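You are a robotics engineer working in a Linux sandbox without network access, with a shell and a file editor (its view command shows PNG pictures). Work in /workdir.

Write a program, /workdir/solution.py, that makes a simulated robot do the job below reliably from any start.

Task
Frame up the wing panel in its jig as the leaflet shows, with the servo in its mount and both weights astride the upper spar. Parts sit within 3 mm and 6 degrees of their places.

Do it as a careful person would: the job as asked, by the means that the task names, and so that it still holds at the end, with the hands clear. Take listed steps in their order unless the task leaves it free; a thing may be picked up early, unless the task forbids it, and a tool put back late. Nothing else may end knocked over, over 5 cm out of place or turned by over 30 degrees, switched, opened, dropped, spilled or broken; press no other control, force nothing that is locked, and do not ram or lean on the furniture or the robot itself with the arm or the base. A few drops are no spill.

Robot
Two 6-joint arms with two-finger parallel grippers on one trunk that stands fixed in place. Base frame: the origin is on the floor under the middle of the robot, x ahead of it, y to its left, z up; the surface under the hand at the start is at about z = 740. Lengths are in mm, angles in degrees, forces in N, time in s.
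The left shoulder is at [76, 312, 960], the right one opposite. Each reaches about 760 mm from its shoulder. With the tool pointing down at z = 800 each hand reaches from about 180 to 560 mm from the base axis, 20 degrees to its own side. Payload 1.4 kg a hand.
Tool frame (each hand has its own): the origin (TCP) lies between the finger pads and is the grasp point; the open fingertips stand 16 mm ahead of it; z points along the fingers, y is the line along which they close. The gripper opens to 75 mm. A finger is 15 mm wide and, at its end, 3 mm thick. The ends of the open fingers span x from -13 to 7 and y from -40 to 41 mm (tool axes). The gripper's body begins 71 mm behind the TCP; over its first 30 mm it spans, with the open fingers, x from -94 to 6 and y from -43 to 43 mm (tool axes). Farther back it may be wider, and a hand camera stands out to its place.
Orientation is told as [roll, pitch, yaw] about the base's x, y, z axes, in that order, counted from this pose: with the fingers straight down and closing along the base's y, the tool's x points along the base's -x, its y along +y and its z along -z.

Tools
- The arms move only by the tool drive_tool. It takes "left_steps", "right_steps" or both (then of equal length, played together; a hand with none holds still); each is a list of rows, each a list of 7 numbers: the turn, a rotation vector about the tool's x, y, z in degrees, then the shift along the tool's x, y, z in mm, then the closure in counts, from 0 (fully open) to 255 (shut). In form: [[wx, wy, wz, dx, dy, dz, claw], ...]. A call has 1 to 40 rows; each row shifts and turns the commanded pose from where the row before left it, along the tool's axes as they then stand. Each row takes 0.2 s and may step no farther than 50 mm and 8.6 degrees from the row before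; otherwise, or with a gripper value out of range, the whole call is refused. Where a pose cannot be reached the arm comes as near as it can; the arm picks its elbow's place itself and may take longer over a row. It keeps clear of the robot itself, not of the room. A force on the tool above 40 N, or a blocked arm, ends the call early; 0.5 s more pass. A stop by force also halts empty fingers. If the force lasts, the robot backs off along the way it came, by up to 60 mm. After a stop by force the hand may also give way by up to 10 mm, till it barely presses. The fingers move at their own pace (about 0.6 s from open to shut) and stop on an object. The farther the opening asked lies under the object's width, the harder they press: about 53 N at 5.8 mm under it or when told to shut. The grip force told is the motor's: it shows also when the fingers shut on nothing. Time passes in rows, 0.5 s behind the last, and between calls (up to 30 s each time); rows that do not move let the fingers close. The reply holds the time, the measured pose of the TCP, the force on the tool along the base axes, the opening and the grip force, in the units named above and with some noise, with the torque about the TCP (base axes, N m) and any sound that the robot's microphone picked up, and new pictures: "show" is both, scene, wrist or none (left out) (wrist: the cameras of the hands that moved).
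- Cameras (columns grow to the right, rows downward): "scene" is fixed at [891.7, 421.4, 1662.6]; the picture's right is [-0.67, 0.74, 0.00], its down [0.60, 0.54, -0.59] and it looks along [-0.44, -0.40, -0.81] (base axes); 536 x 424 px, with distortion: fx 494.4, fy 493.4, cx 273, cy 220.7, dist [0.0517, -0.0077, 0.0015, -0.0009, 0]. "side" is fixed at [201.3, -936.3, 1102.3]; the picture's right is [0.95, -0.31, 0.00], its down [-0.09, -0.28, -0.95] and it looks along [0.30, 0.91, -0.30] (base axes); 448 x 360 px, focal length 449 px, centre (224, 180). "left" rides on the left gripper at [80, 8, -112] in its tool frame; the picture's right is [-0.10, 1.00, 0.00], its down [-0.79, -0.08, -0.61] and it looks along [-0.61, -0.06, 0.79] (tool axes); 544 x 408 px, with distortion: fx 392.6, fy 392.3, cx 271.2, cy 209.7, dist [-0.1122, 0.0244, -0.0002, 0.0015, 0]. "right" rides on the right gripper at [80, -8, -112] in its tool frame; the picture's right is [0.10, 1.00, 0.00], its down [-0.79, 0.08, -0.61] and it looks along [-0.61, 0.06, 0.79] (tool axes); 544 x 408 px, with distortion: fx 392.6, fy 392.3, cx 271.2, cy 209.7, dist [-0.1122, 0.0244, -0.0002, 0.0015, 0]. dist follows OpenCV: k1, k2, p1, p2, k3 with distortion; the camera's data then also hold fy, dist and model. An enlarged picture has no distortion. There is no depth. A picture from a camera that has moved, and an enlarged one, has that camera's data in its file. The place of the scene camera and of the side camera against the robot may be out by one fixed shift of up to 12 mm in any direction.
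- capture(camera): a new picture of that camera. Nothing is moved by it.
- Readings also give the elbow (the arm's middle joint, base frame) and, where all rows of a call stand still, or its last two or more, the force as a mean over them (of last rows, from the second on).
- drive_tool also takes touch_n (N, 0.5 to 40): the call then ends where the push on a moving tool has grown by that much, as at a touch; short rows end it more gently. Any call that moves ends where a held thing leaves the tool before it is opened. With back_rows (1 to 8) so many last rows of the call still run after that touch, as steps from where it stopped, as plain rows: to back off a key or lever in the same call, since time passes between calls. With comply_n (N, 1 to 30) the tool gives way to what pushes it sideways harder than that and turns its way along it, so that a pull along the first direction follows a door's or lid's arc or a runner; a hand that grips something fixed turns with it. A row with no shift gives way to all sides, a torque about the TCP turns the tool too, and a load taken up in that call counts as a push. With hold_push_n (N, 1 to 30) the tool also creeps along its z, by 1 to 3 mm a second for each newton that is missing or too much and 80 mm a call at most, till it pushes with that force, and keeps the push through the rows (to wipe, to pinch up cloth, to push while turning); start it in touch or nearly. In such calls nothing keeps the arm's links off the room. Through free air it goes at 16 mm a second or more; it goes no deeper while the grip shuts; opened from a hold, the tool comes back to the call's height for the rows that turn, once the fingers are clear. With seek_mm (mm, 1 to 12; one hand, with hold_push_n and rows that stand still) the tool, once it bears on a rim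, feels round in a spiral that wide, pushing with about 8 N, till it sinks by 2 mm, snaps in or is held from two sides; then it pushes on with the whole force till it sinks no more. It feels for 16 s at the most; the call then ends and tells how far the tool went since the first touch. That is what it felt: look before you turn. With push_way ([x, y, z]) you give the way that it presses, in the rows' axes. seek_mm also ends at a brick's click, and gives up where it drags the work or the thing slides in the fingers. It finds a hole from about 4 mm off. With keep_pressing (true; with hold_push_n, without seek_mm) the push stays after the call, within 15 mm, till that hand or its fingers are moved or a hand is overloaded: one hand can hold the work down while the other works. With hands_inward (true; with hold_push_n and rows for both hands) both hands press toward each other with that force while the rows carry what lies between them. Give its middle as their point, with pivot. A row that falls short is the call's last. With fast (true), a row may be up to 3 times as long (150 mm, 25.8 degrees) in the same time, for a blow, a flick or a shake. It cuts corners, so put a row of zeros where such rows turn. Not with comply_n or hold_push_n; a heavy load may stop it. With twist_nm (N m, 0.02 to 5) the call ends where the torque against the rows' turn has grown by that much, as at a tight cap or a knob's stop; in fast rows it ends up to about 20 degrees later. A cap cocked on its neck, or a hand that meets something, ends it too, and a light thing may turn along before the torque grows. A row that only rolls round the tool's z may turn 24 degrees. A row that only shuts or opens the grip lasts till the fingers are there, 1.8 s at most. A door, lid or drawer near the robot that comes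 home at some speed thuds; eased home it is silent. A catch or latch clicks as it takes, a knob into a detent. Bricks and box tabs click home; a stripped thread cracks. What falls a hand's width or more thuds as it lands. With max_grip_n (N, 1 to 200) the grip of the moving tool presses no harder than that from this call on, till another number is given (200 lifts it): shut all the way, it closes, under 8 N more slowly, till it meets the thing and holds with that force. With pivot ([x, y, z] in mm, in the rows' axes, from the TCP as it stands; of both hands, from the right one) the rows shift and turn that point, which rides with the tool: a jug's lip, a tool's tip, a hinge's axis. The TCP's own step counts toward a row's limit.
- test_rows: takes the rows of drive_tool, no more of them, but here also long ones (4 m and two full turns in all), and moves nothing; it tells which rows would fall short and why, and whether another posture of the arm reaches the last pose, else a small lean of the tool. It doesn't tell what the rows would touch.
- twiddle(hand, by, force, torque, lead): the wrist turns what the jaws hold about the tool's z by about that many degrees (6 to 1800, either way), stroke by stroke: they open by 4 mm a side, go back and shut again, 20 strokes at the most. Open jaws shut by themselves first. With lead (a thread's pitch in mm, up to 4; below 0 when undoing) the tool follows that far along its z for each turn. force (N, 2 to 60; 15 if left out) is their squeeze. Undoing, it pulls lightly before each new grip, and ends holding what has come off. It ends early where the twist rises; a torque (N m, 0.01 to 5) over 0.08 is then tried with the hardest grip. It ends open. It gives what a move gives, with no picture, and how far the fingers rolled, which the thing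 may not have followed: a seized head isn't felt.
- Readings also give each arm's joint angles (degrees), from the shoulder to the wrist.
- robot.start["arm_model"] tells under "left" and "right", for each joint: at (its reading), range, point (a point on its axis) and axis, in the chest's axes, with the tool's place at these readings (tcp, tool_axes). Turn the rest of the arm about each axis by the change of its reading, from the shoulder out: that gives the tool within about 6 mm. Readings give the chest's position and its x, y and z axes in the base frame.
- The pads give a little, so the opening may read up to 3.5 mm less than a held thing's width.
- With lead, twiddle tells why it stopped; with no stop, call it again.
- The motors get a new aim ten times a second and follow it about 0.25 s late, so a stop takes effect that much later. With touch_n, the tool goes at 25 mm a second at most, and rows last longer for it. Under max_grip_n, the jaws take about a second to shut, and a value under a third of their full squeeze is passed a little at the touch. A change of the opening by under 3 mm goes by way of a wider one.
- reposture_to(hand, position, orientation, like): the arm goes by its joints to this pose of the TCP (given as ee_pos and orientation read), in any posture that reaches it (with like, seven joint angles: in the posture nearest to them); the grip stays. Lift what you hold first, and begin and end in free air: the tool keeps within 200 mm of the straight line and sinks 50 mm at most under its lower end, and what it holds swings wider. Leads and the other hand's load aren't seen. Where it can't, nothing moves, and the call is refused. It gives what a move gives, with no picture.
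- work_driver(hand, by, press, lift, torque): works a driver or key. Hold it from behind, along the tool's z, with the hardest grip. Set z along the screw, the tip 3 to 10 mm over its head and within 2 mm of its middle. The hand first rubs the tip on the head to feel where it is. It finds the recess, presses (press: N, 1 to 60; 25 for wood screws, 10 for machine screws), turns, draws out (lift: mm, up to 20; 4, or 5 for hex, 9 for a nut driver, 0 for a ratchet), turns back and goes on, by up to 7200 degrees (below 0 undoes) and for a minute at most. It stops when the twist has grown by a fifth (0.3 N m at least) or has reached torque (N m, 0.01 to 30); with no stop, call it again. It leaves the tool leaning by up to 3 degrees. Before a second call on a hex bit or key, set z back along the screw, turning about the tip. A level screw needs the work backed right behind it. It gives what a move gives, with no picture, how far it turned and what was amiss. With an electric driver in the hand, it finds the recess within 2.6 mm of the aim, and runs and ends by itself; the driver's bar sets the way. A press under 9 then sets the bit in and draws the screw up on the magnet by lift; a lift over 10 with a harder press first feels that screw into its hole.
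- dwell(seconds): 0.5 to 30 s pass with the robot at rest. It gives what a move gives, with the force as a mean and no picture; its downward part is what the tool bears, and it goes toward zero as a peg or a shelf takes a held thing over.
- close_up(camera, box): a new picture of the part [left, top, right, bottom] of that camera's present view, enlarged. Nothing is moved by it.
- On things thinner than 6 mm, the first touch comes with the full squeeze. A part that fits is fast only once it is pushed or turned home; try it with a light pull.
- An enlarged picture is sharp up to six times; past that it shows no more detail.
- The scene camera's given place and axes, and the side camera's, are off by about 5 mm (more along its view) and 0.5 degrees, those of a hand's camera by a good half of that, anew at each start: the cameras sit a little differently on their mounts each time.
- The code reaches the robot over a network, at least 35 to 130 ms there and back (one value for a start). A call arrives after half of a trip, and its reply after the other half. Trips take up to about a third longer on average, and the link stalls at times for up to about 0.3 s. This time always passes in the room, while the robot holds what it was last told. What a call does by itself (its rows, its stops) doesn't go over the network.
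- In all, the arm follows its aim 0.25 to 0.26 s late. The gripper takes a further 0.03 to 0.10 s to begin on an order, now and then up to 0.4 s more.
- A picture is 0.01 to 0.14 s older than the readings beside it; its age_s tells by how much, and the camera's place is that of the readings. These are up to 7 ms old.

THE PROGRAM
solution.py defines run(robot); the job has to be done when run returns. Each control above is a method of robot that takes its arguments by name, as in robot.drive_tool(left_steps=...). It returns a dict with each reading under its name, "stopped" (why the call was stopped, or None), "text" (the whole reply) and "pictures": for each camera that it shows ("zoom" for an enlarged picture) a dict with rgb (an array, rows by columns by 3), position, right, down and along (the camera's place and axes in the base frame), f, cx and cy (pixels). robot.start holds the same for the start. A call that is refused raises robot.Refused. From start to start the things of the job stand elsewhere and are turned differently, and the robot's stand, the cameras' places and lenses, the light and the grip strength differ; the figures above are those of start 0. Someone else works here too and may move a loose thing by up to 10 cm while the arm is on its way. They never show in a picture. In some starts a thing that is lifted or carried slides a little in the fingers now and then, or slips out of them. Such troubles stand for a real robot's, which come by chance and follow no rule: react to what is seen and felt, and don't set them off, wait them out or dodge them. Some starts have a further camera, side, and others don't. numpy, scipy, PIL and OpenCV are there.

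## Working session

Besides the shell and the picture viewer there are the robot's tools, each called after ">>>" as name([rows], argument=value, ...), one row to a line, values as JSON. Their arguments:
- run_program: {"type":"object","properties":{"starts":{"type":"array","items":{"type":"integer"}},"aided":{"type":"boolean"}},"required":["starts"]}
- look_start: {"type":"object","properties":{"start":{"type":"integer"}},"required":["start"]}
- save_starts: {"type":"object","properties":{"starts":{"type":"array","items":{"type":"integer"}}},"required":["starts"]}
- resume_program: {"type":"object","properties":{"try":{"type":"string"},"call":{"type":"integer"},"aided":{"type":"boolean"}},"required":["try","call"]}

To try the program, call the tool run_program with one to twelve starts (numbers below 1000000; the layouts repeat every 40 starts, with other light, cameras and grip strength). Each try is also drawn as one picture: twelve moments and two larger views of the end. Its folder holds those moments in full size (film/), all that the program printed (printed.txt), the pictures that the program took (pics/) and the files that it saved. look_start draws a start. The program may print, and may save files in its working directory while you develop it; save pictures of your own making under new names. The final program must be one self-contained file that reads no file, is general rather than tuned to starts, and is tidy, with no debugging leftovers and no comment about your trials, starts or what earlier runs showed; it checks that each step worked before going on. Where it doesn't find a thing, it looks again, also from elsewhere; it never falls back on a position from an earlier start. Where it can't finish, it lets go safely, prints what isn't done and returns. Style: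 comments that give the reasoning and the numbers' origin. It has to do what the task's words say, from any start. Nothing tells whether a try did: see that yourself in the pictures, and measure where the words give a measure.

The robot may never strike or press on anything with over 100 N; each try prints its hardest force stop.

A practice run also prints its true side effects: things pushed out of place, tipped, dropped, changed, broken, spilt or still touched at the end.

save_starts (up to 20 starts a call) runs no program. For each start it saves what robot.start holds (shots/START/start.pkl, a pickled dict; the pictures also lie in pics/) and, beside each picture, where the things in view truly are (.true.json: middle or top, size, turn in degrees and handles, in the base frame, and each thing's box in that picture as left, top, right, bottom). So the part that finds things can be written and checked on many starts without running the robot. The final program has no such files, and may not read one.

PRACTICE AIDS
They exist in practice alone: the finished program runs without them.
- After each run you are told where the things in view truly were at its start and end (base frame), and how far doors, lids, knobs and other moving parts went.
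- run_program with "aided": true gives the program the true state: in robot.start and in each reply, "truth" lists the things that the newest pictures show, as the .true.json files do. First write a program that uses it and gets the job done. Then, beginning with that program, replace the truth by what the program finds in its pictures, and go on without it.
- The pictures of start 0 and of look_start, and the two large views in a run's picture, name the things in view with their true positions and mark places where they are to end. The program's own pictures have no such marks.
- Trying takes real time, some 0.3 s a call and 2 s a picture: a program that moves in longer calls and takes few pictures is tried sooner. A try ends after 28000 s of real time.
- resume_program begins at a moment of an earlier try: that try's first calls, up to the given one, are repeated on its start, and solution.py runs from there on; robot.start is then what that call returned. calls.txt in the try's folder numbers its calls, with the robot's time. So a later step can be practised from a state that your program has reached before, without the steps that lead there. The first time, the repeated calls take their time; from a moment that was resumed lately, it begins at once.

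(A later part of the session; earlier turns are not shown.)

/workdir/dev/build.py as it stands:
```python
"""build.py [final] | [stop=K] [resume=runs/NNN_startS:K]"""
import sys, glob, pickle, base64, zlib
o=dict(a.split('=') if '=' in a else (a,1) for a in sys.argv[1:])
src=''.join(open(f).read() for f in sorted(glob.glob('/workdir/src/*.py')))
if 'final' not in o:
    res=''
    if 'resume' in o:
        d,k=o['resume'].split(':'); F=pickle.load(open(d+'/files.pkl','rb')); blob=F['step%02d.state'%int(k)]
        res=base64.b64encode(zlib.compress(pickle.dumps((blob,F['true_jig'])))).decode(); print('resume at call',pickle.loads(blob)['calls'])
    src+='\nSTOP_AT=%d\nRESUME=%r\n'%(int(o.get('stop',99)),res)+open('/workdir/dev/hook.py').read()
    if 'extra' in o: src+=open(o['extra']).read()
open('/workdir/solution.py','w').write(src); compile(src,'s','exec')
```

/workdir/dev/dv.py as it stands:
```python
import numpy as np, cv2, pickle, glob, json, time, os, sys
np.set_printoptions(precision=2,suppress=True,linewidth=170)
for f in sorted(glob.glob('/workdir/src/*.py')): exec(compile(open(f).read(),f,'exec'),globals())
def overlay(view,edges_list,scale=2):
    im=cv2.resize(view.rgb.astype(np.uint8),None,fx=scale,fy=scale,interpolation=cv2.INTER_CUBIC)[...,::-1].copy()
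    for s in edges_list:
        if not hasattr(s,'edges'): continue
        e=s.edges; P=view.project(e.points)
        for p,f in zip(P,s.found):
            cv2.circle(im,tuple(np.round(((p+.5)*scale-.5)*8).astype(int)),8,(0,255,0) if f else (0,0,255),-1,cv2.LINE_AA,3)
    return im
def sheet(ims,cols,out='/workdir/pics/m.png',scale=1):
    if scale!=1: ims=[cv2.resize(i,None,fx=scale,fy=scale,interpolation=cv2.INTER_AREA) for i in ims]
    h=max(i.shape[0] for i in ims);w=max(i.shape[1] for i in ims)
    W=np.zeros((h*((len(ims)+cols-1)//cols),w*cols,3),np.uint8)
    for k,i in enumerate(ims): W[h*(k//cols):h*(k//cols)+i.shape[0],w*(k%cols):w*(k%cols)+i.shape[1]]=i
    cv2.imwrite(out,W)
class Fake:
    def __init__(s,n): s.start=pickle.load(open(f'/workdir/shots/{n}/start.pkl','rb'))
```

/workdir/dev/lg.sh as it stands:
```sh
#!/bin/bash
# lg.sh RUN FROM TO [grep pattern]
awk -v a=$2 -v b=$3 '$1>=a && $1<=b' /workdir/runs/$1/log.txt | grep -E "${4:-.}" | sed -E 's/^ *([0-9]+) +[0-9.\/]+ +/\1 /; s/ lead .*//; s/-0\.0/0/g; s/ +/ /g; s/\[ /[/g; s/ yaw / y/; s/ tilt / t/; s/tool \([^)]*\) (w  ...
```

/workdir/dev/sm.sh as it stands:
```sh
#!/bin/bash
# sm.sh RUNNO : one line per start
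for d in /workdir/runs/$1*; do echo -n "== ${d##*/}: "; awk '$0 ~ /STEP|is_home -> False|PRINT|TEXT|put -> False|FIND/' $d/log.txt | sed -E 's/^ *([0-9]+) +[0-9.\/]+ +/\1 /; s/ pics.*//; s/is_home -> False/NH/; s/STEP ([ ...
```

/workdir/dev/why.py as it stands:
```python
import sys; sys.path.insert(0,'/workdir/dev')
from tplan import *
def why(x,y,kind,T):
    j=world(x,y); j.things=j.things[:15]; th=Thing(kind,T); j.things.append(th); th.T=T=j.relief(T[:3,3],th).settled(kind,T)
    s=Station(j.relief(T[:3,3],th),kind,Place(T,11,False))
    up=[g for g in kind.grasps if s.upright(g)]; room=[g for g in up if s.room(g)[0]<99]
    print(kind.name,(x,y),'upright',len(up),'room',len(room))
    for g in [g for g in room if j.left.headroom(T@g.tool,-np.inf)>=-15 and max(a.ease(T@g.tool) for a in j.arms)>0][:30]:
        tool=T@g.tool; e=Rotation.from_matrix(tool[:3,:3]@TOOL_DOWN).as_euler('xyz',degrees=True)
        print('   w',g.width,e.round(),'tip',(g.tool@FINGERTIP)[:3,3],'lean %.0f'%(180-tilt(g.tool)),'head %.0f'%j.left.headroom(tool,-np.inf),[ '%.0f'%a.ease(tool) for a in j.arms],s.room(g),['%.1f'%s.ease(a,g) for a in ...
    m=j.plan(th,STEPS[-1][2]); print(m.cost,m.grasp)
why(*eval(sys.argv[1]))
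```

```bash
cd /workdir && sed -i 's/m=j.plan(th,STEPS\[-1\]\[2\])/m=j.plan(th,[p for _,k,p in STEPS if k is kind][0])/' dev/why.py && cat dev/tplan.py | head -30; python3 dev/why.py "517,-10,SERVO,at(-224,101,-20,-138,-90,0)" | cut -c1-200 | head -20;  python3 dev/why.py "467,-110,SERVO,at(-216,261,-20,-93,90,0)" | cut -c1-200| head -20
```

```text
import sys; sys.path.insert(0,'/workdir/dev')
from dv import *
order=[BALSA_RIB,ORANGE_RIB,BROWN_RIB,BALSA_RIB,BALSA_RIB,ORANGE_RIB,BALSA_RIB,BROWN_RIB,BALSA_RIB]
def world(x,y):
    j=Job(Fake(0)); j.calibration.jig=at(x,y,766); j.calibration.state[:]=0
    j.things=[Thing(k,at(35,yy,-14)) for k,yy in zip(order,RACK_SLOTS)]+[Thing(k,at(-35,yy,-2,yaw=90)) for k,yy in zip((SPRUCE_SPAR,CARBON_SPAR,SPRUCE_SPAR,CARBON_SPAR,LEADING_EDGE,TRAILING_EDGE),LANES)]
    j.things+=[Thing(MOUNT,at(-180,90,-14,yaw=50)),Thing(SERVO,at(-200,-100,-20,pitch=-90,yaw=10)),Thing(WEIGHT,at(-185,265,-14,yaw=30)),Thing(WEIGHT,at(-26,491,-26,yaw=100))]
    return j
def describe(m):
    t=m.grasp.tool@FINGERTIP; R=(m.place.T@m.grasp.tool)[:3,:3]@TOOL_DOWN; e=Rotation.from_matrix(R).as_euler('xyz',degrees=True)
    return '%s(%.0f,%.0f,%.1f)p%.0f y%.0f c%.1f%s'%(m.arm.side[0].upper(),*t[:3,3],e[1],e[2],m.cost,'' if m.final else '>%.0f,%.0f'%(m.place.T[0,3],m.place.T[1,3])+('T' if m.place.tipped is not None else ''))
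if __name__=='__main__':
  for x,y in eval(sys.argv[1]):
    j=world(x,y); t0=time.time(); out=[]
    for name,kind,place in STEPS:
        th=min([t for t in j.things if t.kind is kind and not t.placed],key=lambda t:np.linalg.norm(t.T[:3,3]-place.T[:3,3])); o=[]
        for k in range(3):
            m=j.plan(th,ON_TAILS if kind is TRAILING_EDGE else place)
            if m.grasp is None: o.append('FAIL'); break
            m.final=any(gap(m.place.T,w.T)[0]<.1 for w in (ON_TAILS if kind is TRAILING_EDGE else place).ways(kind)); o.append(describe(m)); th.T=m.place.T if m.place.tipped is None else m.place.tipped
            if m.final: break
        th.T=place.T; th.placed=True; out.append(name.replace(' rib in slot','')[:9]+':'+' '.join(o))
    print((x,y),round(time.time()-t0),'s',' | '.join(out))
servo (517, -10) upright 280 room 0
inf None
servo (467, -110) upright 280 room 26
inf None
```

```bash
cd /workdir && python3 dev/build.py && (time python3 dev/fake.py 467 -60 name=0 seed=1 > /tmp/f0.txt 2>&1 & time python3 dev/fake.py 417 -110 name=1 seed=2 skip=15 weight=-222,10,-13,90,0,30 > /tmp/f1.txt 2>&1; wait); cat /tmp/f0.txt /tmp/f1.txt; dev/sm.sh fake
```

```text
[430] The panel is framed up.
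calls 430 pics 206 t 869 real 84
in place: 19 of 19
[76] the weight was not found
[77] Not done: servo mount, servo, weight by the root, weight by the tip
calls 77 pics 38 t 199 real 19
in place: 15 of 19
== fake0: 21 S0;40 S1;56 TEXT SIM fingers hit;57 TEXT SIM fingers hit;58 S2;74 S3;90 S4;106 S5;139 TEXT SIM fingers hit;140 TEXT SIM fingers hit;141 S6;160 S7;177 S8;193 S9;209 S10;228 TEXT SIM fingers hit;229 TEXT SIM fingers hit;230 S11;256 S12;273 S13;292 S14;310 S15;310 FIND;324 FIND;326 FIND;332 FIND;352 S16;367 TEXT SIM fingers hit;369 S17;388 S18;430 The panel is framed up.;
== fake1: 21 S15;21 FIND;29 FIND;32 FIND;34 FIND;76 the weight was not found;77 NOT DONE;
real	0m19.891s
user	0m19.551s
sys	0m0.410s

real	1m25.229s
user	1m27.412s
sys	0m2.095s
```

```bash
cd /workdir && dev/lg.sh fake1 20 77 'leads|FIND|identify|PRINT|look' | cut -c1-220 | head -70
```

```text
21 look r 0.84 483 [-0.1 0. -0.3]
21 FIND
23 look r 0.96 330 [-0.3 0.1 0.3]
23 leads [('dark', [-168.0, 100.0], 384), ('red', [-173.0, 306.0], 1541), ('brass', [-197.0, -2.0], 87), ('brass', [-160.0, -22.0], 1476)]
26 look r 0.98 608 [-0.2 0.4 0.2]
28 look l jig False 0.00 0 [0. 0. 0.]
29 look l 0.99 154 [-0.3 0.2 -0.1]
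29 identify mount margin T 1 9 1.00 263 (-172.7 305.8 -13.9|0.2 0.1 19.7) TRUE [-172.5 305.7 -8.5] y-160 t0 off [0.2 -0.1 -0.1]
29 FIND
31 look l jig False 1.00 40 [0. 0. 0.]
32 look l 0.97 217 [0.1 -0.2 0.2]
32 identify servo margin T 1 10 0.94 219 (-169.0 99.7 -13.9|-0.2 -0.2 56.6) TRUE [-169. 99.6 -0.6] y57 t0 off [0.1 -0.1 -0.1]
32 FIND
34 look l 1.00 127 [0.3 -0.1 0.5]
34 identify weight margin T 1 9 1.00 172 (-162.6 -18.4 -13.9|0.2 -0.1 60.9) TRUE [-162.7 -18.6 -1. ] y61 t0 off [-0.2 -0.2 -0.1]
34 FIND
36 look l 0.97 407 [-0.2 0.1 0.4]
36 leads [('brass', [-197.0, -2.0], 87), ('brass', [-197.0, -3.0], 59)]
38 look l 0.93 316 [0. -0. -0.1]
38 leads [('brass', [-197.0, -2.0], 87), ('brass', [-197.0, -3.0], 59)]
40 look l 0.93 804 [-0. -0. -0.2]
43 look r 0.99 449 [-0.2 -0.1 0.5]
43 leads [('brass', [-197.0, -2.0], 87), ('brass', [-197.0, -3.0], 59), ('brass', [-197.0, 1.0], 83)]
45 look r 1.00 362 [-0.2 -0.2 -0.2]
45 leads [('brass', [-197.0, -2.0], 87), ('brass', [-197.0, -3.0], 59), ('brass', [-197.0, 1.0], 83)]
47 look r 0.99 606 [-0.2 0.3 0.3]
49 look l 0.95 192 [0.1 0. -0.3]
49 leads [('brass', [-197.0, -2.0], 87), ('brass', [-197.0, -3.0], 59), ('brass', [-197.0, 1.0], 83)]
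51 look l 0.96 829 [-0.1 -0.1 -0.1]
53 look r 1.00 144 [0. 0.2 -0. ]
53 leads [('brass', [-197.0, -2.0], 87), ('brass', [-197.0, -3.0], 59), ('brass', [-197.0, 1.0], 83)]
55 look r jig False 0.00 0 [0. 0. 0.]
55 leads [('brass', [-197.0, -2.0], 87), ('brass', [-197.0, -3.0], 59), ('brass', [-197.0, 1.0], 83)]
57 look r 0.98 435 [0.2 0. -0.4]
57 leads [('brass', [-197.0, -2.0], 87), ('brass', [-197.0, -3.0], 59), ('brass', [-197.0, 1.0], 83)]
59 look r 0.96 621 [0.3 -0.1 -0. ]
59 leads [('brass', [-197.0, -2.0], 87), ('brass', [-197.0, -3.0], 59), ('brass', [-197.0, 1.0], 83)]
62 look r 0.97 605 [0.1 0.2 0.1]
64 look l 0.94 662 [-0.1 -0.1 0.1]
64 leads [('brass', [-197.0, -2.0], 87), ('brass', [-197.0, -3.0], 59), ('brass', [-197.0, 1.0], 83)]
66 look l 0.93 808 [-0.1 -0. -0.1]
68 look r 1.00 92 [0.1 0.2 -0.1]
68 leads [('brass', [-197.0, -2.0], 87), ('brass', [-197.0, -3.0], 59), ('brass', [-197.0, 1.0], 83)]
70 look r 0.94 395 [-0.2 -0.1 0.2]
70 leads [('brass', [-197.0, -2.0], 87), ('brass', [-197.0, -3.0], 59), ('brass', [-197.0, 1.0], 83)]
72 look r 0.97 605 [-0.1 0.3 0.1]
74 look l 0.94 496 [-0.1 -0. 0.3]
74 leads [('brass', [-197.0, -2.0], 87), ('brass', [-197.0, -3.0], 59), ('brass', [-197.0, 1.0], 83)]
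76 look l 0.96 137 [0. 0. -0.2]
76 leads [('brass', [-197.0, -2.0], 87), ('brass', [-197.0, -3.0], 59), ('brass', [-197.0, 1.0], 83)]
76 PRINT the weight was not found
77 PRINT Not done: servo mount, servo, weight by the root, weight by the tip
```

```bash
cd /workdir && cat dev/dv.py dev/crop.py dev/ov.py dev/sub.py; ls runs/026_start50 | head; grep -E "leads|FIND|identify" runs/026_start50/log.txt | cut -c1-250 | head -40
```

```text
import numpy as np, cv2, pickle, glob, json, time, os, sys
np.set_printoptions(precision=2,suppress=True,linewidth=170)
for f in sorted(glob.glob('/workdir/src/*.py')): exec(compile(open(f).read(),f,'exec'),globals())
def overlay(view,edges_list,scale=2):
    im=cv2.resize(view.rgb.astype(np.uint8),None,fx=scale,fy=scale,interpolation=cv2.INTER_CUBIC)[...,::-1].copy()
    for s in edges_list:
        if not hasattr(s,'edges'): continue
        e=s.edges; P=view.project(e.points)
        for p,f in zip(P,s.found):
            cv2.circle(im,tuple(np.round(((p+.5)*scale-.5)*8).astype(int)),8,(0,255,0) if f else (0,0,255),-1,cv2.LINE_AA,3)
    return im
def sheet(ims,cols,out='/workdir/pics/m.png',scale=1):
    if scale!=1: ims=[cv2.resize(i,None,fx=scale,fy=scale,interpolation=cv2.INTER_AREA) for i in ims]
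    h=max(i.shape[0] for i in ims);w=max(i.shape[1] for i in ims)
    W=np.zeros((h*((len(ims)+cols-1)//cols),w*cols,3),np.uint8)
    for k,i in enumerate(ims): W[h*(k//cols):h*(k//cols)+i.shape[0],w*(k%cols):w*(k%cols)+i.shape[1]]=i
    cv2.imwrite(out,W)
class Fake:
    def __init__(s,n): s.start=pickle.load(open(f'/workdir/shots/{n}/start.pkl','rb'))
"""crop.py RUN x0 y0 x1 y1 scale call... (coordinates in the 1.5x overlay)"""
import sys, pickle, cv2, numpy as np
F=pickle.load(open('/workdir/runs/'+sys.argv[1]+'/files.pkl','rb')); x0,y0,x1,y1=map(int,sys.argv[2:6]); sc=float(sys.argv[6]); ims=[]
for c in sys.argv[7:]:
    raw=c.endswith('r'); c=int(c.rstrip('r'))
    k=[] if raw else [k for k in F if k.startswith('%04d_'%c)]
    if k: im=cv2.imdecode(np.frombuffer(F[k[-1]],np.uint8),1)
    else:
        im=cv2.imdecode(np.frombuffer(pickle.loads(F['%04d.snap'%c])['picture']['rgb'],np.uint8),1)[...,::-1]
        im=cv2.resize(im,None,fx=1.5,fy=1.5,interpolation=cv2.INTER_CUBIC)
    im=cv2.resize(im[y0:y1,x0:x1],None,fx=sc,fy=sc,interpolation=cv2.INTER_CUBIC); cv2.putText(im,str(c),(5,22),0,.7,(0,255,255),2); ims.append(im)
cv2.imwrite('/workdir/pics/m.png',np.hstack(ims))
"""ov.py RUN call [call...]  -> pics/m.png with the overlays (or raw pictures) of these calls"""
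import sys, pickle, cv2, numpy as np, glob
d='/workdir/runs/'+sys.argv[1]; F=pickle.load(open(d+'/files.pkl','rb')); ims=[]
for c in sys.argv[2:]:
    raw=c.endswith('r'); c=int(c.rstrip('r'))
    k=[] if raw else [k for k in F if k.startswith('%04d_'%c)]
    if k: ims.append(cv2.imdecode(np.frombuffer(F[k[-1]],np.uint8),1))
    else:
        im=cv2.imdecode(np.frombuffer(pickle.loads(F['%04d.snap'%c])['picture']['rgb'],np.uint8),1)[...,::-1]
        im=cv2.resize(im,None,fx=1.5,fy=1.5,interpolation=cv2.INTER_CUBIC); cv2.putText(im,str(c),(5,22),0,.7,(0,255,255),2); ims.append(im)
cols=1 if len(ims)==1 else 2 if len(ims)<=4 else 3
if len(ims)>4: ims=[cv2.resize(i,None,fx=2/3,fy=2/3,interpolation=cv2.INTER_AREA) for i in ims]
h=max(i.shape[0] for i in ims);w=max(i.shape[1] for i in ims)
W=np.zeros((h*((len(ims)+cols-1)//cols),w*cols,3),np.uint8)
for k,i in enumerate(ims): W[h*(k//cols):h*(k//cols)+i.shape[0],w*(k%cols):w*(k%cols)+i.shape[1]]=i
cv2.imwrite('/workdir/pics/m.png',W)
def sub(p,old,new):
    s=open('/workdir/src/'+p).read(); assert s.count(old)==1,(p,old,s.count(old)); open('/workdir/src/'+p,'w').write(s.replace(old,new))
def between(p,a,b,new):
    s=open('/workdir/src/'+p).read(); i=s.index(a); j=s.index(b,i) if b else len(s); open('/workdir/src/'+p,'w').write(s[:i]+new+s[j:])
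calls.txt
files.pkl
film
film.png
log.txt
pics
printed.txt
solution.py
 378  774.7/1846  FIND
 381  784.9/1862   leads [('red', [-193.0, 306.0], 175), ('dark', [-191.0, -76.0], 153), ('brass', [-80.0, 261.0], 1412)]
 386  803.0/1889   leads [('red', [-193.0, 306.0], 175), ('dark', [-191.0, -76.0], 153), ('brass', [-80.0, 261.0], 1412), ('red', [-193.0, 304.0], 86), ('brass', [-81.0, 256.0], 1390)]
 391  818.9/1914   leads [('red', [-193.0, 306.0], 175), ('dark', [-191.0, -76.0], 153), ('brass', [-80.0, 261.0], 1412), ('red', [-193.0, 304.0], 86), ('brass', [-81.0, 256.0], 1390)]
 393  824.3/1923   leads [('red', [-193.0, 306.0], 175), ('dark', [-191.0, -76.0], 153), ('brass', [-80.0, 261.0], 1412), ('red', [-193.0, 304.0], 86), ('brass', [-81.0, 256.0], 1390), ('dark', [-184.0, -79.0], 351)]
 397  834.7/1940   leads [('red', [-193.0, 306.0], 175), ('dark', [-191.0, -76.0], 153), ('brass', [-80.0, 261.0], 1412), ('red', [-193.0, 304.0], 86), ('brass', [-81.0, 256.0], 1390), ('dark', [-184.0, -79.0], 351), ('dark', [-32.0, 443.0], 1003), (
 401  844.1/1956   leads [('red', [-193.0, 306.0], 175), ('dark', [-191.0, -76.0], 153), ('brass', [-80.0, 261.0], 1412), ('red', [-193.0, 304.0], 86), ('brass', [-81.0, 256.0], 1390), ('dark', [-184.0, -79.0], 351), ('dark', [-32.0, 443.0], 1003), (
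 403  847.4/1962   leads [('red', [-193.0, 306.0], 175), ('dark', [-191.0, -76.0], 153), ('brass', [-80.0, 261.0], 1412), ('red', [-193.0, 304.0], 86), ('brass', [-81.0, 256.0], 1390), ('dark', [-184.0, -79.0], 351), ('dark', [-32.0, 443.0], 1003), (
 405  851.6/1969   leads [('red', [-193.0, 306.0], 175), ('dark', [-191.0, -76.0], 153), ('brass', [-80.0, 261.0], 1412), ('red', [-193.0, 304.0], 86), ('brass', [-81.0, 256.0], 1390), ('dark', [-184.0, -79.0], 351), ('dark', [-32.0, 443.0], 1003), (
 407  856.2/1976   leads [('red', [-193.0, 306.0], 175), ('dark', [-191.0, -76.0], 153), ('brass', [-80.0, 261.0], 1412), ('red', [-193.0, 304.0], 86), ('brass', [-81.0, 256.0], 1390), ('dark', [-184.0, -79.0], 351), ('dark', [-32.0, 443.0], 1003), (
 412  872.2/2000   leads [('red', [-193.0, 306.0], 175), ('dark', [-191.0, -76.0], 153), ('brass', [-80.0, 261.0], 1412), ('red', [-193.0, 304.0], 86), ('brass', [-81.0, 256.0], 1390), ('dark', [-184.0, -79.0], 351), ('dark', [-32.0, 443.0], 1003), (
 416  882.7/2016   leads [('red', [-193.0, 306.0], 175), ('dark', [-191.0, -76.0], 153), ('brass', [-80.0, 261.0], 1412), ('red', [-193.0, 304.0], 86), ('brass', [-81.0, 256.0], 1390), ('dark', [-184.0, -79.0], 351), ('dark', [-32.0, 443.0], 1003), (
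 418  886.9/2024   leads [('red', [-193.0, 306.0], 175), ('dark', [-191.0, -76.0], 153), ('brass', [-80.0, 261.0], 1412), ('red', [-193.0, 304.0], 86), ('brass', [-81.0, 256.0], 1390), ('dark', [-184.0, -79.0], 351), ('dark', [-32.0, 443.0], 1003), (
 422  900.9/2044   leads [('red', [-193.0, 306.0], 175), ('dark', [-191.0, -76.0], 153), ('brass', [-80.0, 261.0], 1412), ('red', [-193.0, 304.0], 86), ('brass', [-81.0, 256.0], 1390), ('dark', [-184.0, -79.0], 351), ('dark', [-32.0, 443.0], 1003), (
 424  904.8/2051   leads [('red', [-193.0, 306.0], 175), ('dark', [-191.0, -76.0], 153), ('brass', [-80.0, 261.0], 1412), ('red', [-193.0, 304.0], 86), ('brass', [-81.0, 256.0], 1390), ('dark', [-184.0, -79.0], 351), ('dark', [-32.0, 443.0], 1003), (
 426  909.2/2061   identify mount margin 1.05 0.91 148 (-204.6 300.0 -16.9|-2.0 33.1 175.8) TRUE [-207.  302.  -12.] yaw 87.0 tilt 34 off [0.6 2.  0.3]
 426  909.2/2061  FIND
 430  922.5/2083   identify servo margin 0.00 0.28 31 None 
 432  929.7/2094   identify servo margin 0.00 0.00 0 None 
 436  943.1/2117   identify servo margin 0.00 0.34 31 None 
 438  950.4/2129   identify servo margin 0.00 0.43 21 None 
 442  961.5/2146   identify servo margin 0.00 0.25 32 None 
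 444  968.7/2157   identify servo margin 0.00 0.00 0 None 
 446  975.5/2168   identify servo margin 0.00 0.00 0 None 
 448  981.5/2176   identify servo margin 0.00 0.00 0 None 
 453 1001.9/2205   identify servo margin 0.00 0.33 31 None 
 455 1008.8/2216   identify servo margin 0.00 0.36 30 None 
 459 1022.3/2236   identify servo margin 0.00 0.26 38 None 
 461 1028.3/2245   identify servo margin 0.00 0.08 6 None 
 463 1035.8/2255   identify servo margin 0.00 0.59 53 None 
 465 1044.0/2267   identify servo margin 0.00 0.42 63 None 
 467 1051.6/2278   identify servo margin 0.00 0.00 0 None 
 469 1057.6/2287   identify servo margin 0.00 0.00 0 None 
 471 1063.6/2296   identify servo margin 0.00 0.00 0 None 
 473 1069.6/2305   identify servo margin 0.00 0.00 0 None 
 475 1075.6/2312   leads [('brass', [-80.0, 261.0], 1412), ('brass', [-81.0, 256.0], 1390), ('dark', [-92.0, 637.0], 216), ('brass', [-81.0, 262.0], 912), ('dark', [-31.0, -102.0], 73), ('dark', [-33.0, -60.0], 78), ('brass', [-86.0, 244.0], 277), ('
 480 1093.4/2337   leads [('brass', [-80.0, 261.0], 1412), ('brass', [-81.0, 256.0], 1390), ('dark', [-92.0, 637.0], 216), ('brass', [-81.0, 262.0], 912), ('dark', [-31.0, -102.0], 73), ('dark', [-33.0, -60.0], 78), ('brass', [-86.0, 244.0], 277), ('
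 485 1109.0/2358   leads [('brass', [-80.0, 261.0], 1412), ('brass', [-81.0, 256.0], 1390), ('dark', [-92.0, 637.0], 216), ('brass', [-81.0, 262.0], 912), ('dark', [-31.0, -102.0], 73), ('dark', [-33.0, -60.0], 78), ('brass', [-86.0, 244.0], 277), ('
 487 1114.5/2366   leads [('brass', [-80.0, 261.0], 1412), ('brass', [-81.0, 256.0], 1390), ('dark', [-92.0, 637.0], 216), ('brass', [-81.0, 262.0], 912), ('dark', [-31.0, -102.0], 73), ('dark', [-33.0, -60.0], 78), ('brass', [-86.0, 244.0], 277), ('
 489 1119.7/2374   identify servo margin 0.00 0.63 50 None 
```

```bash
cd /workdir && dev/sm.sh 026 | sed -E 's/^(== [^:]*:).*;([0-9]+ S15;)/\1 \2/' | cut -c1-600; echo; dev/sm.sh 026 | sed -E 's/[0-9]+ S15;.*//; s/[0-9]+ (S[0-9]+|NH);/\1 /g' | cut -c1-400
```

```text
== 026_start40: 346 S15;346 FIND;360 FIND;362 FIND;367 FIND;409 NH;412 NH;418 NH;421 NH;430 S16;443 NH;446 NH;452 NH;458 S17;463 the weight is not where it was;464 FIND;470 the weight is not where it was;471 FIND;477 the weight is not where it was;478 FIND;484 the weight is not where it was;485 FIND;489 the weight is not where it was;490 FIND;494 the weight is not where it was;495 FIND;499 the weight is not where it was;500 FIND;504 the weight is not where it was;505 FIND;509 the weight is not where it was;510 FIND;516 the weight is not where it was;517 FIND;523 the weight is not where it was;
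== 026_start41: 457 S15;457 FIND;465 FIND;473 FIND;478 FIND;534 NH;540 S16;556 NH;559 NH;564 NH;567 NH;575 NH;578 NH;583 NH;586 NH;586 put -> False;615 NH;618 NH;625 NH;631 S17;653 S18;653 no hand can grip the weight as it seems to lie;654 FIND;707 the weight was not found;708 NOT DONE;
== 026_start42: 367 S15;367 FIND;372 FIND;473 FIND;478 FIND;499 S16;509 the servo is not seen in the fingers;509 the servo has left the fingers;510 FIND;608 the servo is not where it was;609 FIND;613 no hand can look at [-286. -101.  -14.];709 the servo is not seen in the fingers;709 the servo has left the fingers;710 FIND;824 the fingers did not close on the servo;865 S17;886 S18;938 The panel is framed up.;
== 026_start43: 410 S15;410 FIND;415 FIND;519 FIND;523 FIND;541 NH;544 NH;550 NH;556 S16;572 NH;580 S17;597 NH;600 NH;606 NH;609 NH;617 S18;664 The panel is framed up.;
== 026_start44: 415 S15;415 FIND;420 FIND;435 FIND;439 FIND;460 S16;475 NH;478 NH;485 NH;491 S17;512 S18;534 the weight is not where it was;535 FIND;567 NH;570 NH;576 NH;579 NH;585 NH;588 NH;593 the weight is not seen in the fingers;604 NH;607 NH;614 NH;617 NH;622 NH;625 NH;632 NH;635 NH;635 put -> False;661 NH;664 NH;672 NH;675 NH;680 NH;683 NH;707 The panel is framed up.;
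== 026_start45: 535 S15;535 FIND;540 FIND;548 FIND;552 FIND;570 NH;576 S16;591 NH;597 S17;619 S18;674 S18;708 The panel is framed up.;
== 026_start46: 408 S15;408 FIND;424 FIND;434 FIND;439 FIND;461 S16;475 NH;481 S17;494 NH;519 S18;544 the weight is not where it was;545 FIND;594 The panel is framed up.;
== 026_start47: 403 S15;403 FIND;410 FIND;419 FIND;421 FIND;438 NH;441 NH;450 S16;465 NH;473 S17;495 S18;552 The panel is framed up.;
== 026_start48: 335 S15;335 FIND;343 FIND;356 FIND;358 FIND;377 NH;383 S16;403 S17;421 NH;424 NH;434 S18;482 The panel is framed up.;
== 026_start49: 375 S15;375 FIND;383 FIND;387 FIND;389 FIND;409 NH;412 NH;423 S16;440 NH;443 NH;451 NH;457 S17;483 S18;518 The panel is framed up.;
== 026_start50: 378 S15;378 FIND;426 FIND;584 the servo was not found;585 NOT DONE;
== 026_start51: 372 S15;372 FIND;379 FIND;381 FIND;386 FIND;427 S16;442 NH;445 NH;450 NH;456 S17;456 no hand can grip the weight as it seems to lie;457 FIND;459 no hand can look at [-309.  148.  -14.];465 no hand can grip the weight as it seems to lie;466 FIND;468 no hand can look at [-305.  143.  -14.];482 no hand can grip the weight as it seems to lie;483 FIND;485 no hand can look at [-305.  143.  -14.];499 no hand can grip the weight as it seems to lie;500 FIND;502 no hand can look at [-309.  147.  -14.];516 no hand can grip the weight as it seems to lie;517 FIND;519 no hand can look at [-3

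== 026_start40: S0 S1 S2 S3 S4 S5 NH S6 S7 S8 S9 S10 S11 S12 NH S13 NH S14 NH 
== 026_start41: S0 S1 S2 S3 S4 S5 S6 S7 S8 S9 S10 267 FIND;281 no hand can grip the leading edge as it seems to lie;282 FIND;304 no hand can grip the leading edge as it seems to lie;305 FIND;S11 S12 NH S13 S14 
== 026_start42: S0 S1 S2 S3 S4 S5 S6 NH S7 S8 S9 S10 S11 S12 NH S13 S14 
== 026_start43: S0 S1 S2 S3 S4 S5 S6 S7 S8 S9 S10 268 FIND;NH S11 S12 S13 NH S14 NH 
== 026_start44: S0 S1 S2 S3 S4 S5 NH S6 S7 S8 S9 S10 S11 S12 S13 S14 NH NH NH NH 
== 026_start45: S0 S1 S2 S3 S4 S5 S6 S7 S8 S9 NH S10 260 FIND;272 the leading edge is not where it was;273 FIND;323 no hand can grip the leading edge as it seems to lie;324 FIND;371 no hand can grip the leading edge as it seems to lie;372 FIND;393 no hand can grip the leading edge as it seems to lie;394 FIND;S11 S12 S13 S14 
== 026_start46: S0 S1 S2 S3 NH S4 S5 S6 S7 S8 S9 NH S10 286 FIND;S11 S12 S13 S14 
== 026_start47: S0 S1 S2 S3 S4 S5 S6 NH NH S7 S8 NH S9 NH S10 S11 S12 S13 NH S14 NH 
== 026_start48: S0 S1 S2 S3 S4 S5 S6 NH S7 NH S8 S9 S10 S11 S12 S13 S14 
== 026_start49: S0 S1 S2 S3 S4 S5 S6 NH S7 NH S8 NH S9 S10 S11 S12 NH NH S13 S14 
== 026_start50: S0 S1 S2 S3 S4 S5 S6 S7 NH S8 S9 NH S10 S11 S12 S13 S14 
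== 026_start51: S0 S1 S2 S3 NH S4 S5 S6 S7 S8 NH S9 NH S10 S11 S12 S13 S14 NH 
```

```bash
cd /workdir && dev/lg.sh 026_start41 540 631 'PLAN|play|load|NUDGE|LINE|is_home|locate' | cut -c1-150
```

```text
540 locate l mount T 0.77 71 [50|49] (4.2 -19.1 9.9|-0.1 0.1 -1.3) TRUE [4. -19. 15.] y-90.0 t0 off [-0.2 0.1 -0.4]
540 PLAN servo right tip [-0. -0.4 18.6] from (-179.6 187.7 19.5|-0.1 -15.2 159.1) to (5.0 -13.8 39.3|0.0 -15.0 -90.0) cost 6.1 final T open 28 28
541 play r 34 tool (-180.8 189.0 40.4|0.0 -15.2 159.0) w 28.4 F [-0.3 -0.5 0.7] 
542 locate r servo T 0.88 65 [56|55] (-187.5 190.2 -13.6|-1.3 0.8 -110.8) TRUE [0. 0. 14.] y-90.0 t0 off [187.3 -190. 14.2]
543 play r 10 tool (-182.8 187.0 20.0|-0.7 -16.3 159.5) w 28.4 F [-0.7 0.4 0.5] 
544 locate r servo T 0.86 65 [54|44] (-187.2 189.9 -13.8|-1.3 0.6 -111.4) TRUE [0. 0. 14.] y-90.0 t0 off [187. -189.7 14.4]
545 play r 3 tool (-184.0 185.7 19.2|-0.4 -16.3 159.5) w 11.5 F [-2.4 -4.2 -0.5] 
548 play r 81 w 11.4 F [0.3 0. 0.5] held (3.8 -20.3 35.4|-0.2 0.0 -0.4)
549 load own T 0.72 39 (1.9 -19.3 35.3|-0.1 0.1 -1.1) slid [-0. 0.9 -0.2] TRUE [4. -19. 15.] y-90.0 t0 off [2.1 0.3 -33.7]
550 load side T 0.92 34 [31|31] (1.9 -18.8 36.8|0.2 0.1 -1.1) slid [0.2 0. -1.5] TRUE [4. -19. 15.] y-90.0 t0 off [2.1 -0.2 -35.2]
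550 LINE_UP
551 play r 8 w 11.4 F [0.6 0.6 0.8] held (5.2 -19.6 24.3|0 -0.2 -0.1)
552 load own T 0.82 55 (3.5 -19.5 24.4|0 1.7 0.1) slid [1.6 0.3 -0.9] TRUE [4. -19. 15.] y-90.0 t0 off [0.1 0.5 -22.8]
553 play r 7 w 11.4 F [-0.3 -0.8 0.4] held (5.5 -19.4 22.8|-0.2 0.0 0.0)
554 play r 17 w 11.4 F [-2.7 -1.3 7.9] held (6.8 -19.3 20.0|0.0 -0.6 0.1)
555 load own T 0.70 43 (7.9 -20.2 20.7|0.1 -1.6 0.5) slid [0.4 0.1 -0. ] TRUE [4. -19. 15.] y-90.0 t0 off [-3.5 1.2 -19.1]
556 load side T 0.59 32 [10|8] (7.9 -20.8 20.4|-0.6 -1.6 0.5) slid [-0.7 -0.4 0.4] TRUE [4. -19. 15.] y-90.0 t0 off [-3.5 1.7 -18.8]
556 is_home -> False
556 NUDGE
557 play r 29 w 11.4 F [0.4 0.2 6.6] held (3.2 -18.1 20.4|0.7 0.3 0)
558 load own T 0.81 47 (1.9 -17.2 20.2|0.8 0.4 0.2) slid [0.3 -0. 0. ] TRUE [4. -19. 15.] y-90.0 t0 off [2. -1.6 -18.6]
559 load side T 0.58 39 [11|11] (1.9 -16.9 20.7|-0.4 0.4 0.2) slid [-1.2 0.5 -0.6] TRUE [4. -19. 15.] y-90.0 t0 off [2. -2.2 -19.1]
559 is_home -> False
559 LINE_UP
560 play r 10 w 11.4 F [-0.3 0. 0.3] held (4.7 -18.9 24.6|0.2 0.1 0)
561 load own T 0.65 39 (4.5 -18.6 24.6|0.2 0.3 -0.6) slid [0.6 0.5 -0.1] TRUE [4. -19. 15.] y-90.0 t0 off [-0.5 -0.4 -23. ]
562 play r 18 w 11.4 F [-2.2 -1.3 7. ] held (4.8 -18.2 20.3|0.1 -0.3 0.3)
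563 load own T 0.81 56 (3.1 -19.3 20.5|0.1 2.3 -0.1) slid [3.1 0.1 -0.7] TRUE [4. -19. 15.] y-90.0 t0 off [0.4 0.3 -18.9]
564 load side T 0.58 39 [11|19] (3.1 -17.6 20.9|-0.8 2.3 -0.2) slid [-0.9 1.8 -0.9] TRUE [4. -19. 15.] y-90.0 t0 off [0.4 -1.6 -19.3]
564 is_home -> False
564 NUDGE
565 play r 29 w 11.4 F [3.4 0.5 8.3] held (10.3 -19.0 20.9|0.1 -1.3 0)
566 load own T 0.75 44 (11.1 -18.6 21.1|0.1 -3.7 -0.1) slid [0.7 0.8 -0.2] TRUE [6. -20. 15.] y-90.0 t0 off [-4.2 -1.4 -19.5]
567 load side T 0.72 33 [20|20] (11.1 -20.3 20.5|-0.4 -3.7 -0.1) slid [-0.5 -1.4 0.9] TRUE [6. -20. 15.] y-90.0 t0 off [-4.3 0.2 -18.8]
567 is_home -> False
567 LINE_UP
568 play r 10 w 11.4 F [0.1 -0.6 0. ] held (5.9 -20.1 23.2|-0.3 -0.3 0.1)
569 load own T 0.80 43 (5.6 -19.4 22.5|-0.3 -1.3 1.3) slid [-0.7 0. -0. ] TRUE [6. -20. 15.] y-90.0 t0 off [0.8 -0.6 -20.9]
570 play r 8 w 11.4 F [4.1 1.9 0.5] held (6.8 -19.5 24.8|0 -0.1 -0.2)
571 play r 7 w 11.4 F [1.4 0.9 -0.1] held (3.7 -17.9 23.8|0.1 0.1 0.0)
572 play r 8 w 11.4 F [-0.1 -0.5 -0.3] held (4.9 -20.2 24.4|-0.1 0.0 0)
573 play r 18 w 11.4 F [-6.3 -3.3 6.6] held (4.0 -17.7 19.9|0.1 -0.3 0.4)
574 load own T 0.76 47 (3.6 -19.9 20.4|0.1 0.8 -0.1) slid [0.3 0.1 -0.1] TRUE [6. -20. 15.] y-90.0 t0 off [2.2 -0.1 -18.8]
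575 load side T 0.70 47 [27|14] (3.6 -20.3 20.4|-1.7 0.8 -0.1) slid [-1.7 0. -0.1] TRUE [6. -20. 15.] y-90.0 t0 off [2.2 -0.1 -18.8]
575 is_home -> False
575 NUDGE
576 play r 29 w 11.4 F [-0.6 -0.4 6. ] held (7.3 -15.3 19.8|1.0 -0.5 -0.1)
577 load own T 0.84 51 (6.7 -14.9 19.8|1.0 0.1 -0.3) slid [0.7 0.2 0. ] TRUE [6. -19. 15.] y-90.0 t0 off [-0.7 -3.9 -18.2]
578 load side T 0.77 41 [29|27] (6.7 -15.0 20.0|2.9 0.1 -0.2) slid [1.8 -0.7 -0. ] TRUE [6. -19. 15.] y-90.0 t0 off [-0.7 -3.3 -18.4]
578 is_home -> False
578 LINE_UP
579 play r 10 w 11.4 F [0.9 0.1 -0.7] held (4.5 -18.3 23.6|0 0 0)
580 load own T 0.72 44 (4.5 -19.3 23.3|0 -0.1 0.1) slid [0.4 0. 0.1] TRUE [4. -20. 15.] y-90.0 t0 off [-0.5 -0.7 -21.7]
581 play r 17 w 11.4 F [0.7 -0.3 7.9] held (4.7 -18.4 19.9|0.2 -0.3 0.2)
582 load own T 0.79 48 (4.4 -19.2 20.2|0.1 -0.2 0) slid [0.3 0.1 -0. ] TRUE [4. -20. 15.] y-90.0 t0 off [-0.3 -0.8 -18.6]
583 load side T 0.53 31 [3|3] (4.4 -19.3 20.3|0.3 -0.2 0) slid [0.1 -0.1 -0. ] TRUE [4. -19. 15.] y-90.0 t0 off [-0.3 0.3 -18.7]
583 is_home -> False
583 NUDGE
584 play r 29 w 11.4 F [-2.7 -1.6 6.7] held (6.7 -15.9 19.8|0.5 -0.7 0.3)
585 load own T 0.84 41 (6.6 -16.1 20.1|0.5 0.0 -0.5) slid [1.2 0.7 -0.2] TRUE [6. -18. 15.] y-90.0 t0 off [-0.5 -1.7 -18.5]
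586 load side T 0.67 33 [17|17] (6.6 -15.5 19.7|0.5 0.0 -0.5) slid [-0. 0.7 0.2] TRUE [6. -18. 15.] y-90.0 t0 off [-0.5 -2.4 -18.1]
586 is_home -> False
588 play r 77 w 11.2 F [0.4 0.7 -0.1] held (-188.0 192.1 38.0|-1.3 1.0 -111.3)
589 load own T 0.89 54 (-188.2 191.2 38.5|-1.4 0.2 -110.6) slid [0.2 0.1 -0.1] TRUE [1. 0. 14.] y-90.0 t0 off [188.9 -191. -37.9]
590 load side T 0.81 91 [70|70] (-188.4 191.2 35.2|-0.6 0.2 -110.6) slid [0.8 0.4 3.4] TRUE [1. 0. 14.] y-90.0 t0 off [189.3 -191.2 -34.6]
590 LINE_UP
591 play r 20 w 11.2 F [-0.4 -1.7 0.5] held (-188.0 191.1 -2.3|-1.5 0.6 -111.5)
592 load own T 0.79 48 (-188.4 189.6 -2.3|-1.6 0.3 -111.3) slid [-0.1 -0.1 -0.1] TRUE [1. 0. 14.] y-90.0 t0 off [189.1 -189.4 2.9]
593 play r 14 w 11.2 F [0.4 1.8 0.8] held (-187.5 190.2 -12.3|-1.3 0.6 -111.4)
594 play r 3 tool (-184.8 187.7 22.6|-0.5 -14.3 158.5) w 28.1 F [-0.5 0.2 -0.3] 
595 play r 8 tool (-184.8 187.8 51.9|-0.6 -14.4 158.7) w 28.1 F [0.2 0.4 -0.7] 
596 locate l servo T 0.79 139 [101|88] (-187.6 187.4 -13.7|-0.5 -0.7 -112.1) TRUE [1. 0. 14.] y-90.0 t0 off [188.4 -187.5 14.3]
598 play r 46 tool (-207.2 173.0 98.7|0.1 -10.1 35.1) w 0.4 F [1.5 0.8 -0.4] 
599 locate r servo T 0.76 77 [53|46] (-186.1 186.9 -14.7|-1.2 0.7 -111.1) TRUE [1. 0. 14.] y-90.0 t0 off [186.9 -186.7 15.3]
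599 PLAN servo right tip [0. 0. 18.5] from (-187.0 186.8 19.8|0.7 1.2 -21.0) to (5.0 -20.5 40.2|0.0 0.0 90.0) cost 2.8 final T open 28 28
600 play r 25 tool (-186.6 186.9 40.3|0.9 1.2 -21.5) w 28.3 F [-0.5 0.3 1.3] 
601 locate r servo T 0.75 51 [34|32] (-185.7 188.2 -14.0|-0.7 0.9 -110.9) TRUE [1. 0. 14.] y-90.0 t0 off [186.6 -187.9 14.6]
602 play r 9 tool (-187.5 189.5 21.4|0.9 0.5 -20.6) w 28.3 F [1.7 4.2 0.4] 
603 locate r servo T 0.76 62 [42|31] (-185.8 188.5 -14.2|-0.3 0.6 -110.9) TRUE [1. 0. 14.] y-90.0 t0 off [186.8 -188.4 14.8]
604 play r 3 tool (-188.0 188.5 21.2|0.7 0.4 -20.6) w 11.4 F [4. 3.9 -0.2] 
606 play r 57 w 11.4 F [0.9 0.1 0.2] held (3.1 -19.6 36.5|-0.1 0.2 0)
607 load own T 0.78 47 (0.9 -20.1 36.3|-0.2 1.4 -0.2) slid [-0.9 0.3 0.2] TRUE [6. -18. 15.] y-90.0 t0 off [4.8 2. -34.7]
608 load side T 0.86 36 [30|30] (0.9 -22.0 38.5|-0.3 1.4 -0.2) slid [0. 1.9 -2.2] TRUE [6. -18. 15.] y-90.0 t0 off [4.8 3.9 -36.9]
608 LINE_UP
609 play r 9 w 11.4 F [-0.7 -0.5 0.6] held (4.6 -19.2 23.7|-0.2 0.1 0)
610 load own T 0.84 49 (4.5 -21.5 24.1|-0.2 0.1 -0.4) slid [-0.8 0.4 0.2] TRUE [6. -18. 15.] y-90.0 t0 off [1.5 3.4 -22.5]
611 play r 8 w 11.4 F [-0.1 -0.6 0.9] held (6.0 -17.8 23.4|0.1 0.0 0)
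612 play r 8 w 11.4 F [-0.1 0.2 -0.1] held (4.6 -18.4 22.9|0 0 0.2)
613 play r 17 w 11.4 F [-0.2 0. 7.6] held (6.3 -18.5 19.8|0.1 -0.5 -0.5)
614 load own T 0.81 44 (6.9 -19.0 20.2|0.1 -1.9 0.5) slid [0.5 -0.5 -0.5] TRUE [6. -18. 15.] y-90.0 t0 off [-0.4 1.1 -18.6]
615 load side T 0.51 30 [1|3] (6.9 -21.5 20.4|0.4 -1.9 0.5) slid [-0.3 2.5 -0.2] TRUE [6. -18. 15.] y-90.0 t0 off [-0.4 3.6 -18.8]
615 is_home -> False
615 NUDGE
616 play r 29 w 11.4 F [-6.2 -1.9 5.8] held (4.8 -19.2 19.9|0.3 0 -0.2)
617 load own T 0.87 46 (3.3 -20.6 20.6|0.2 1.8 -1.1) slid [-1.2 0.3 0.1] TRUE [5. -18. 15.] y-90.0 t0 off [1.3 2.7 -18.9]
618 load side T 0.52 35 [3|3] (3.3 -19.3 19.9|-0.4 1.8 -1.1) slid [0.6 -1.5 0.7] TRUE [5. -18. 15.] y-90.0 t0 off [1.3 1.2 -18.3]
618 is_home -> False
618 LINE_UP
619 play r 10 w 11.4 F [1.1 0.9 -0.4] held (4.7 -17.0 23.5|0.1 -0.1 0)
620 load own T 0.81 44 (5.9 -18.6 22.9|0.1 -2.1 0.7) slid [0.9 -0.6 -0.6] TRUE [5. -18. 15.] y-90.0 t0 off [-0.4 0.6 -21.3]
621 play r 8 w 11.4 F [3.5 2. 0.7] held (5.8 -17.5 25.5|0.1 -0.3 0.1)
622 play r 7 w 11.4 F [-0.6 0.1 0.6] held (4.9 -19.2 22.6|0.1 0.2 -0.2)
623 play r 17 w 11.4 F [-4.6 -2.1 5.3] held (5.2 -18.8 19.3|-0.1 -0.3 0)
624 load own T 0.88 50 (2.8 -19.2 19.7|-0.2 1.9 -0.7) slid [-1.2 0.3 0.1] TRUE [5. -18. 15.] y-90.0 t0 off [1.8 1.1 -18.1]
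625 load side T 0.54 32 [5|0] (2.8 -19.3 20.5|0.2 1.9 -0.7) slid [-0.4 0.2 -0.8] TRUE [5. -18. 15.] y-90.0 t0 off [1.8 1.3 -18.9]
625 is_home -> False
625 NUDGE
626 play r 29 w 11.4 F [1.5 1.9 1.9] held (4.6 -19.3 6.2|0.3 0.2 -0.2)
627 load own T 0.94 50 (4.2 -19.7 5.7|0.3 0.0 -0.1) slid [-1. 0.2 -0.1] TRUE [4. -18. 15.] y-90.0 t0 off [-0.2 1.8 -4.1]
628 load side False 0.52 13 [-10|1] (4.2 -19.7 5.7|0.3 0.0 -0.1) slid [0. -0. 0.] TRUE [4. -18. 15.] y-90.0 t0 off [-0.2 1.8 -4.1]
628 is_home -> T
629 play r 3 tool (2.8 -19.3 37.0|-0.8 0.1 90.0) w 28.5 F [0.1 0.2 0.3] 
630 play r 8 tool (2.9 -19.1 66.5|-0.5 0.2 90.1) w 28.5 F [0.3 0.4 -1. ] 
631 locate l servo T 0.78 60 [43|26] (4.0 -18.7 5.3|-0.2 -0.7 1.1) TRUE [4. -18. 15.] y-90.0 t0 off [0.2 0.6 -3.7]
631 PLAN weight left tip [-0. -1. 12.2] from (-93.2 252.2 12.7|-0.1 -19.8 -46.4) to (-25.0 100.9 44.7|0.0 -20.0 -90.0) cost 1.0 final T open 52 52
```

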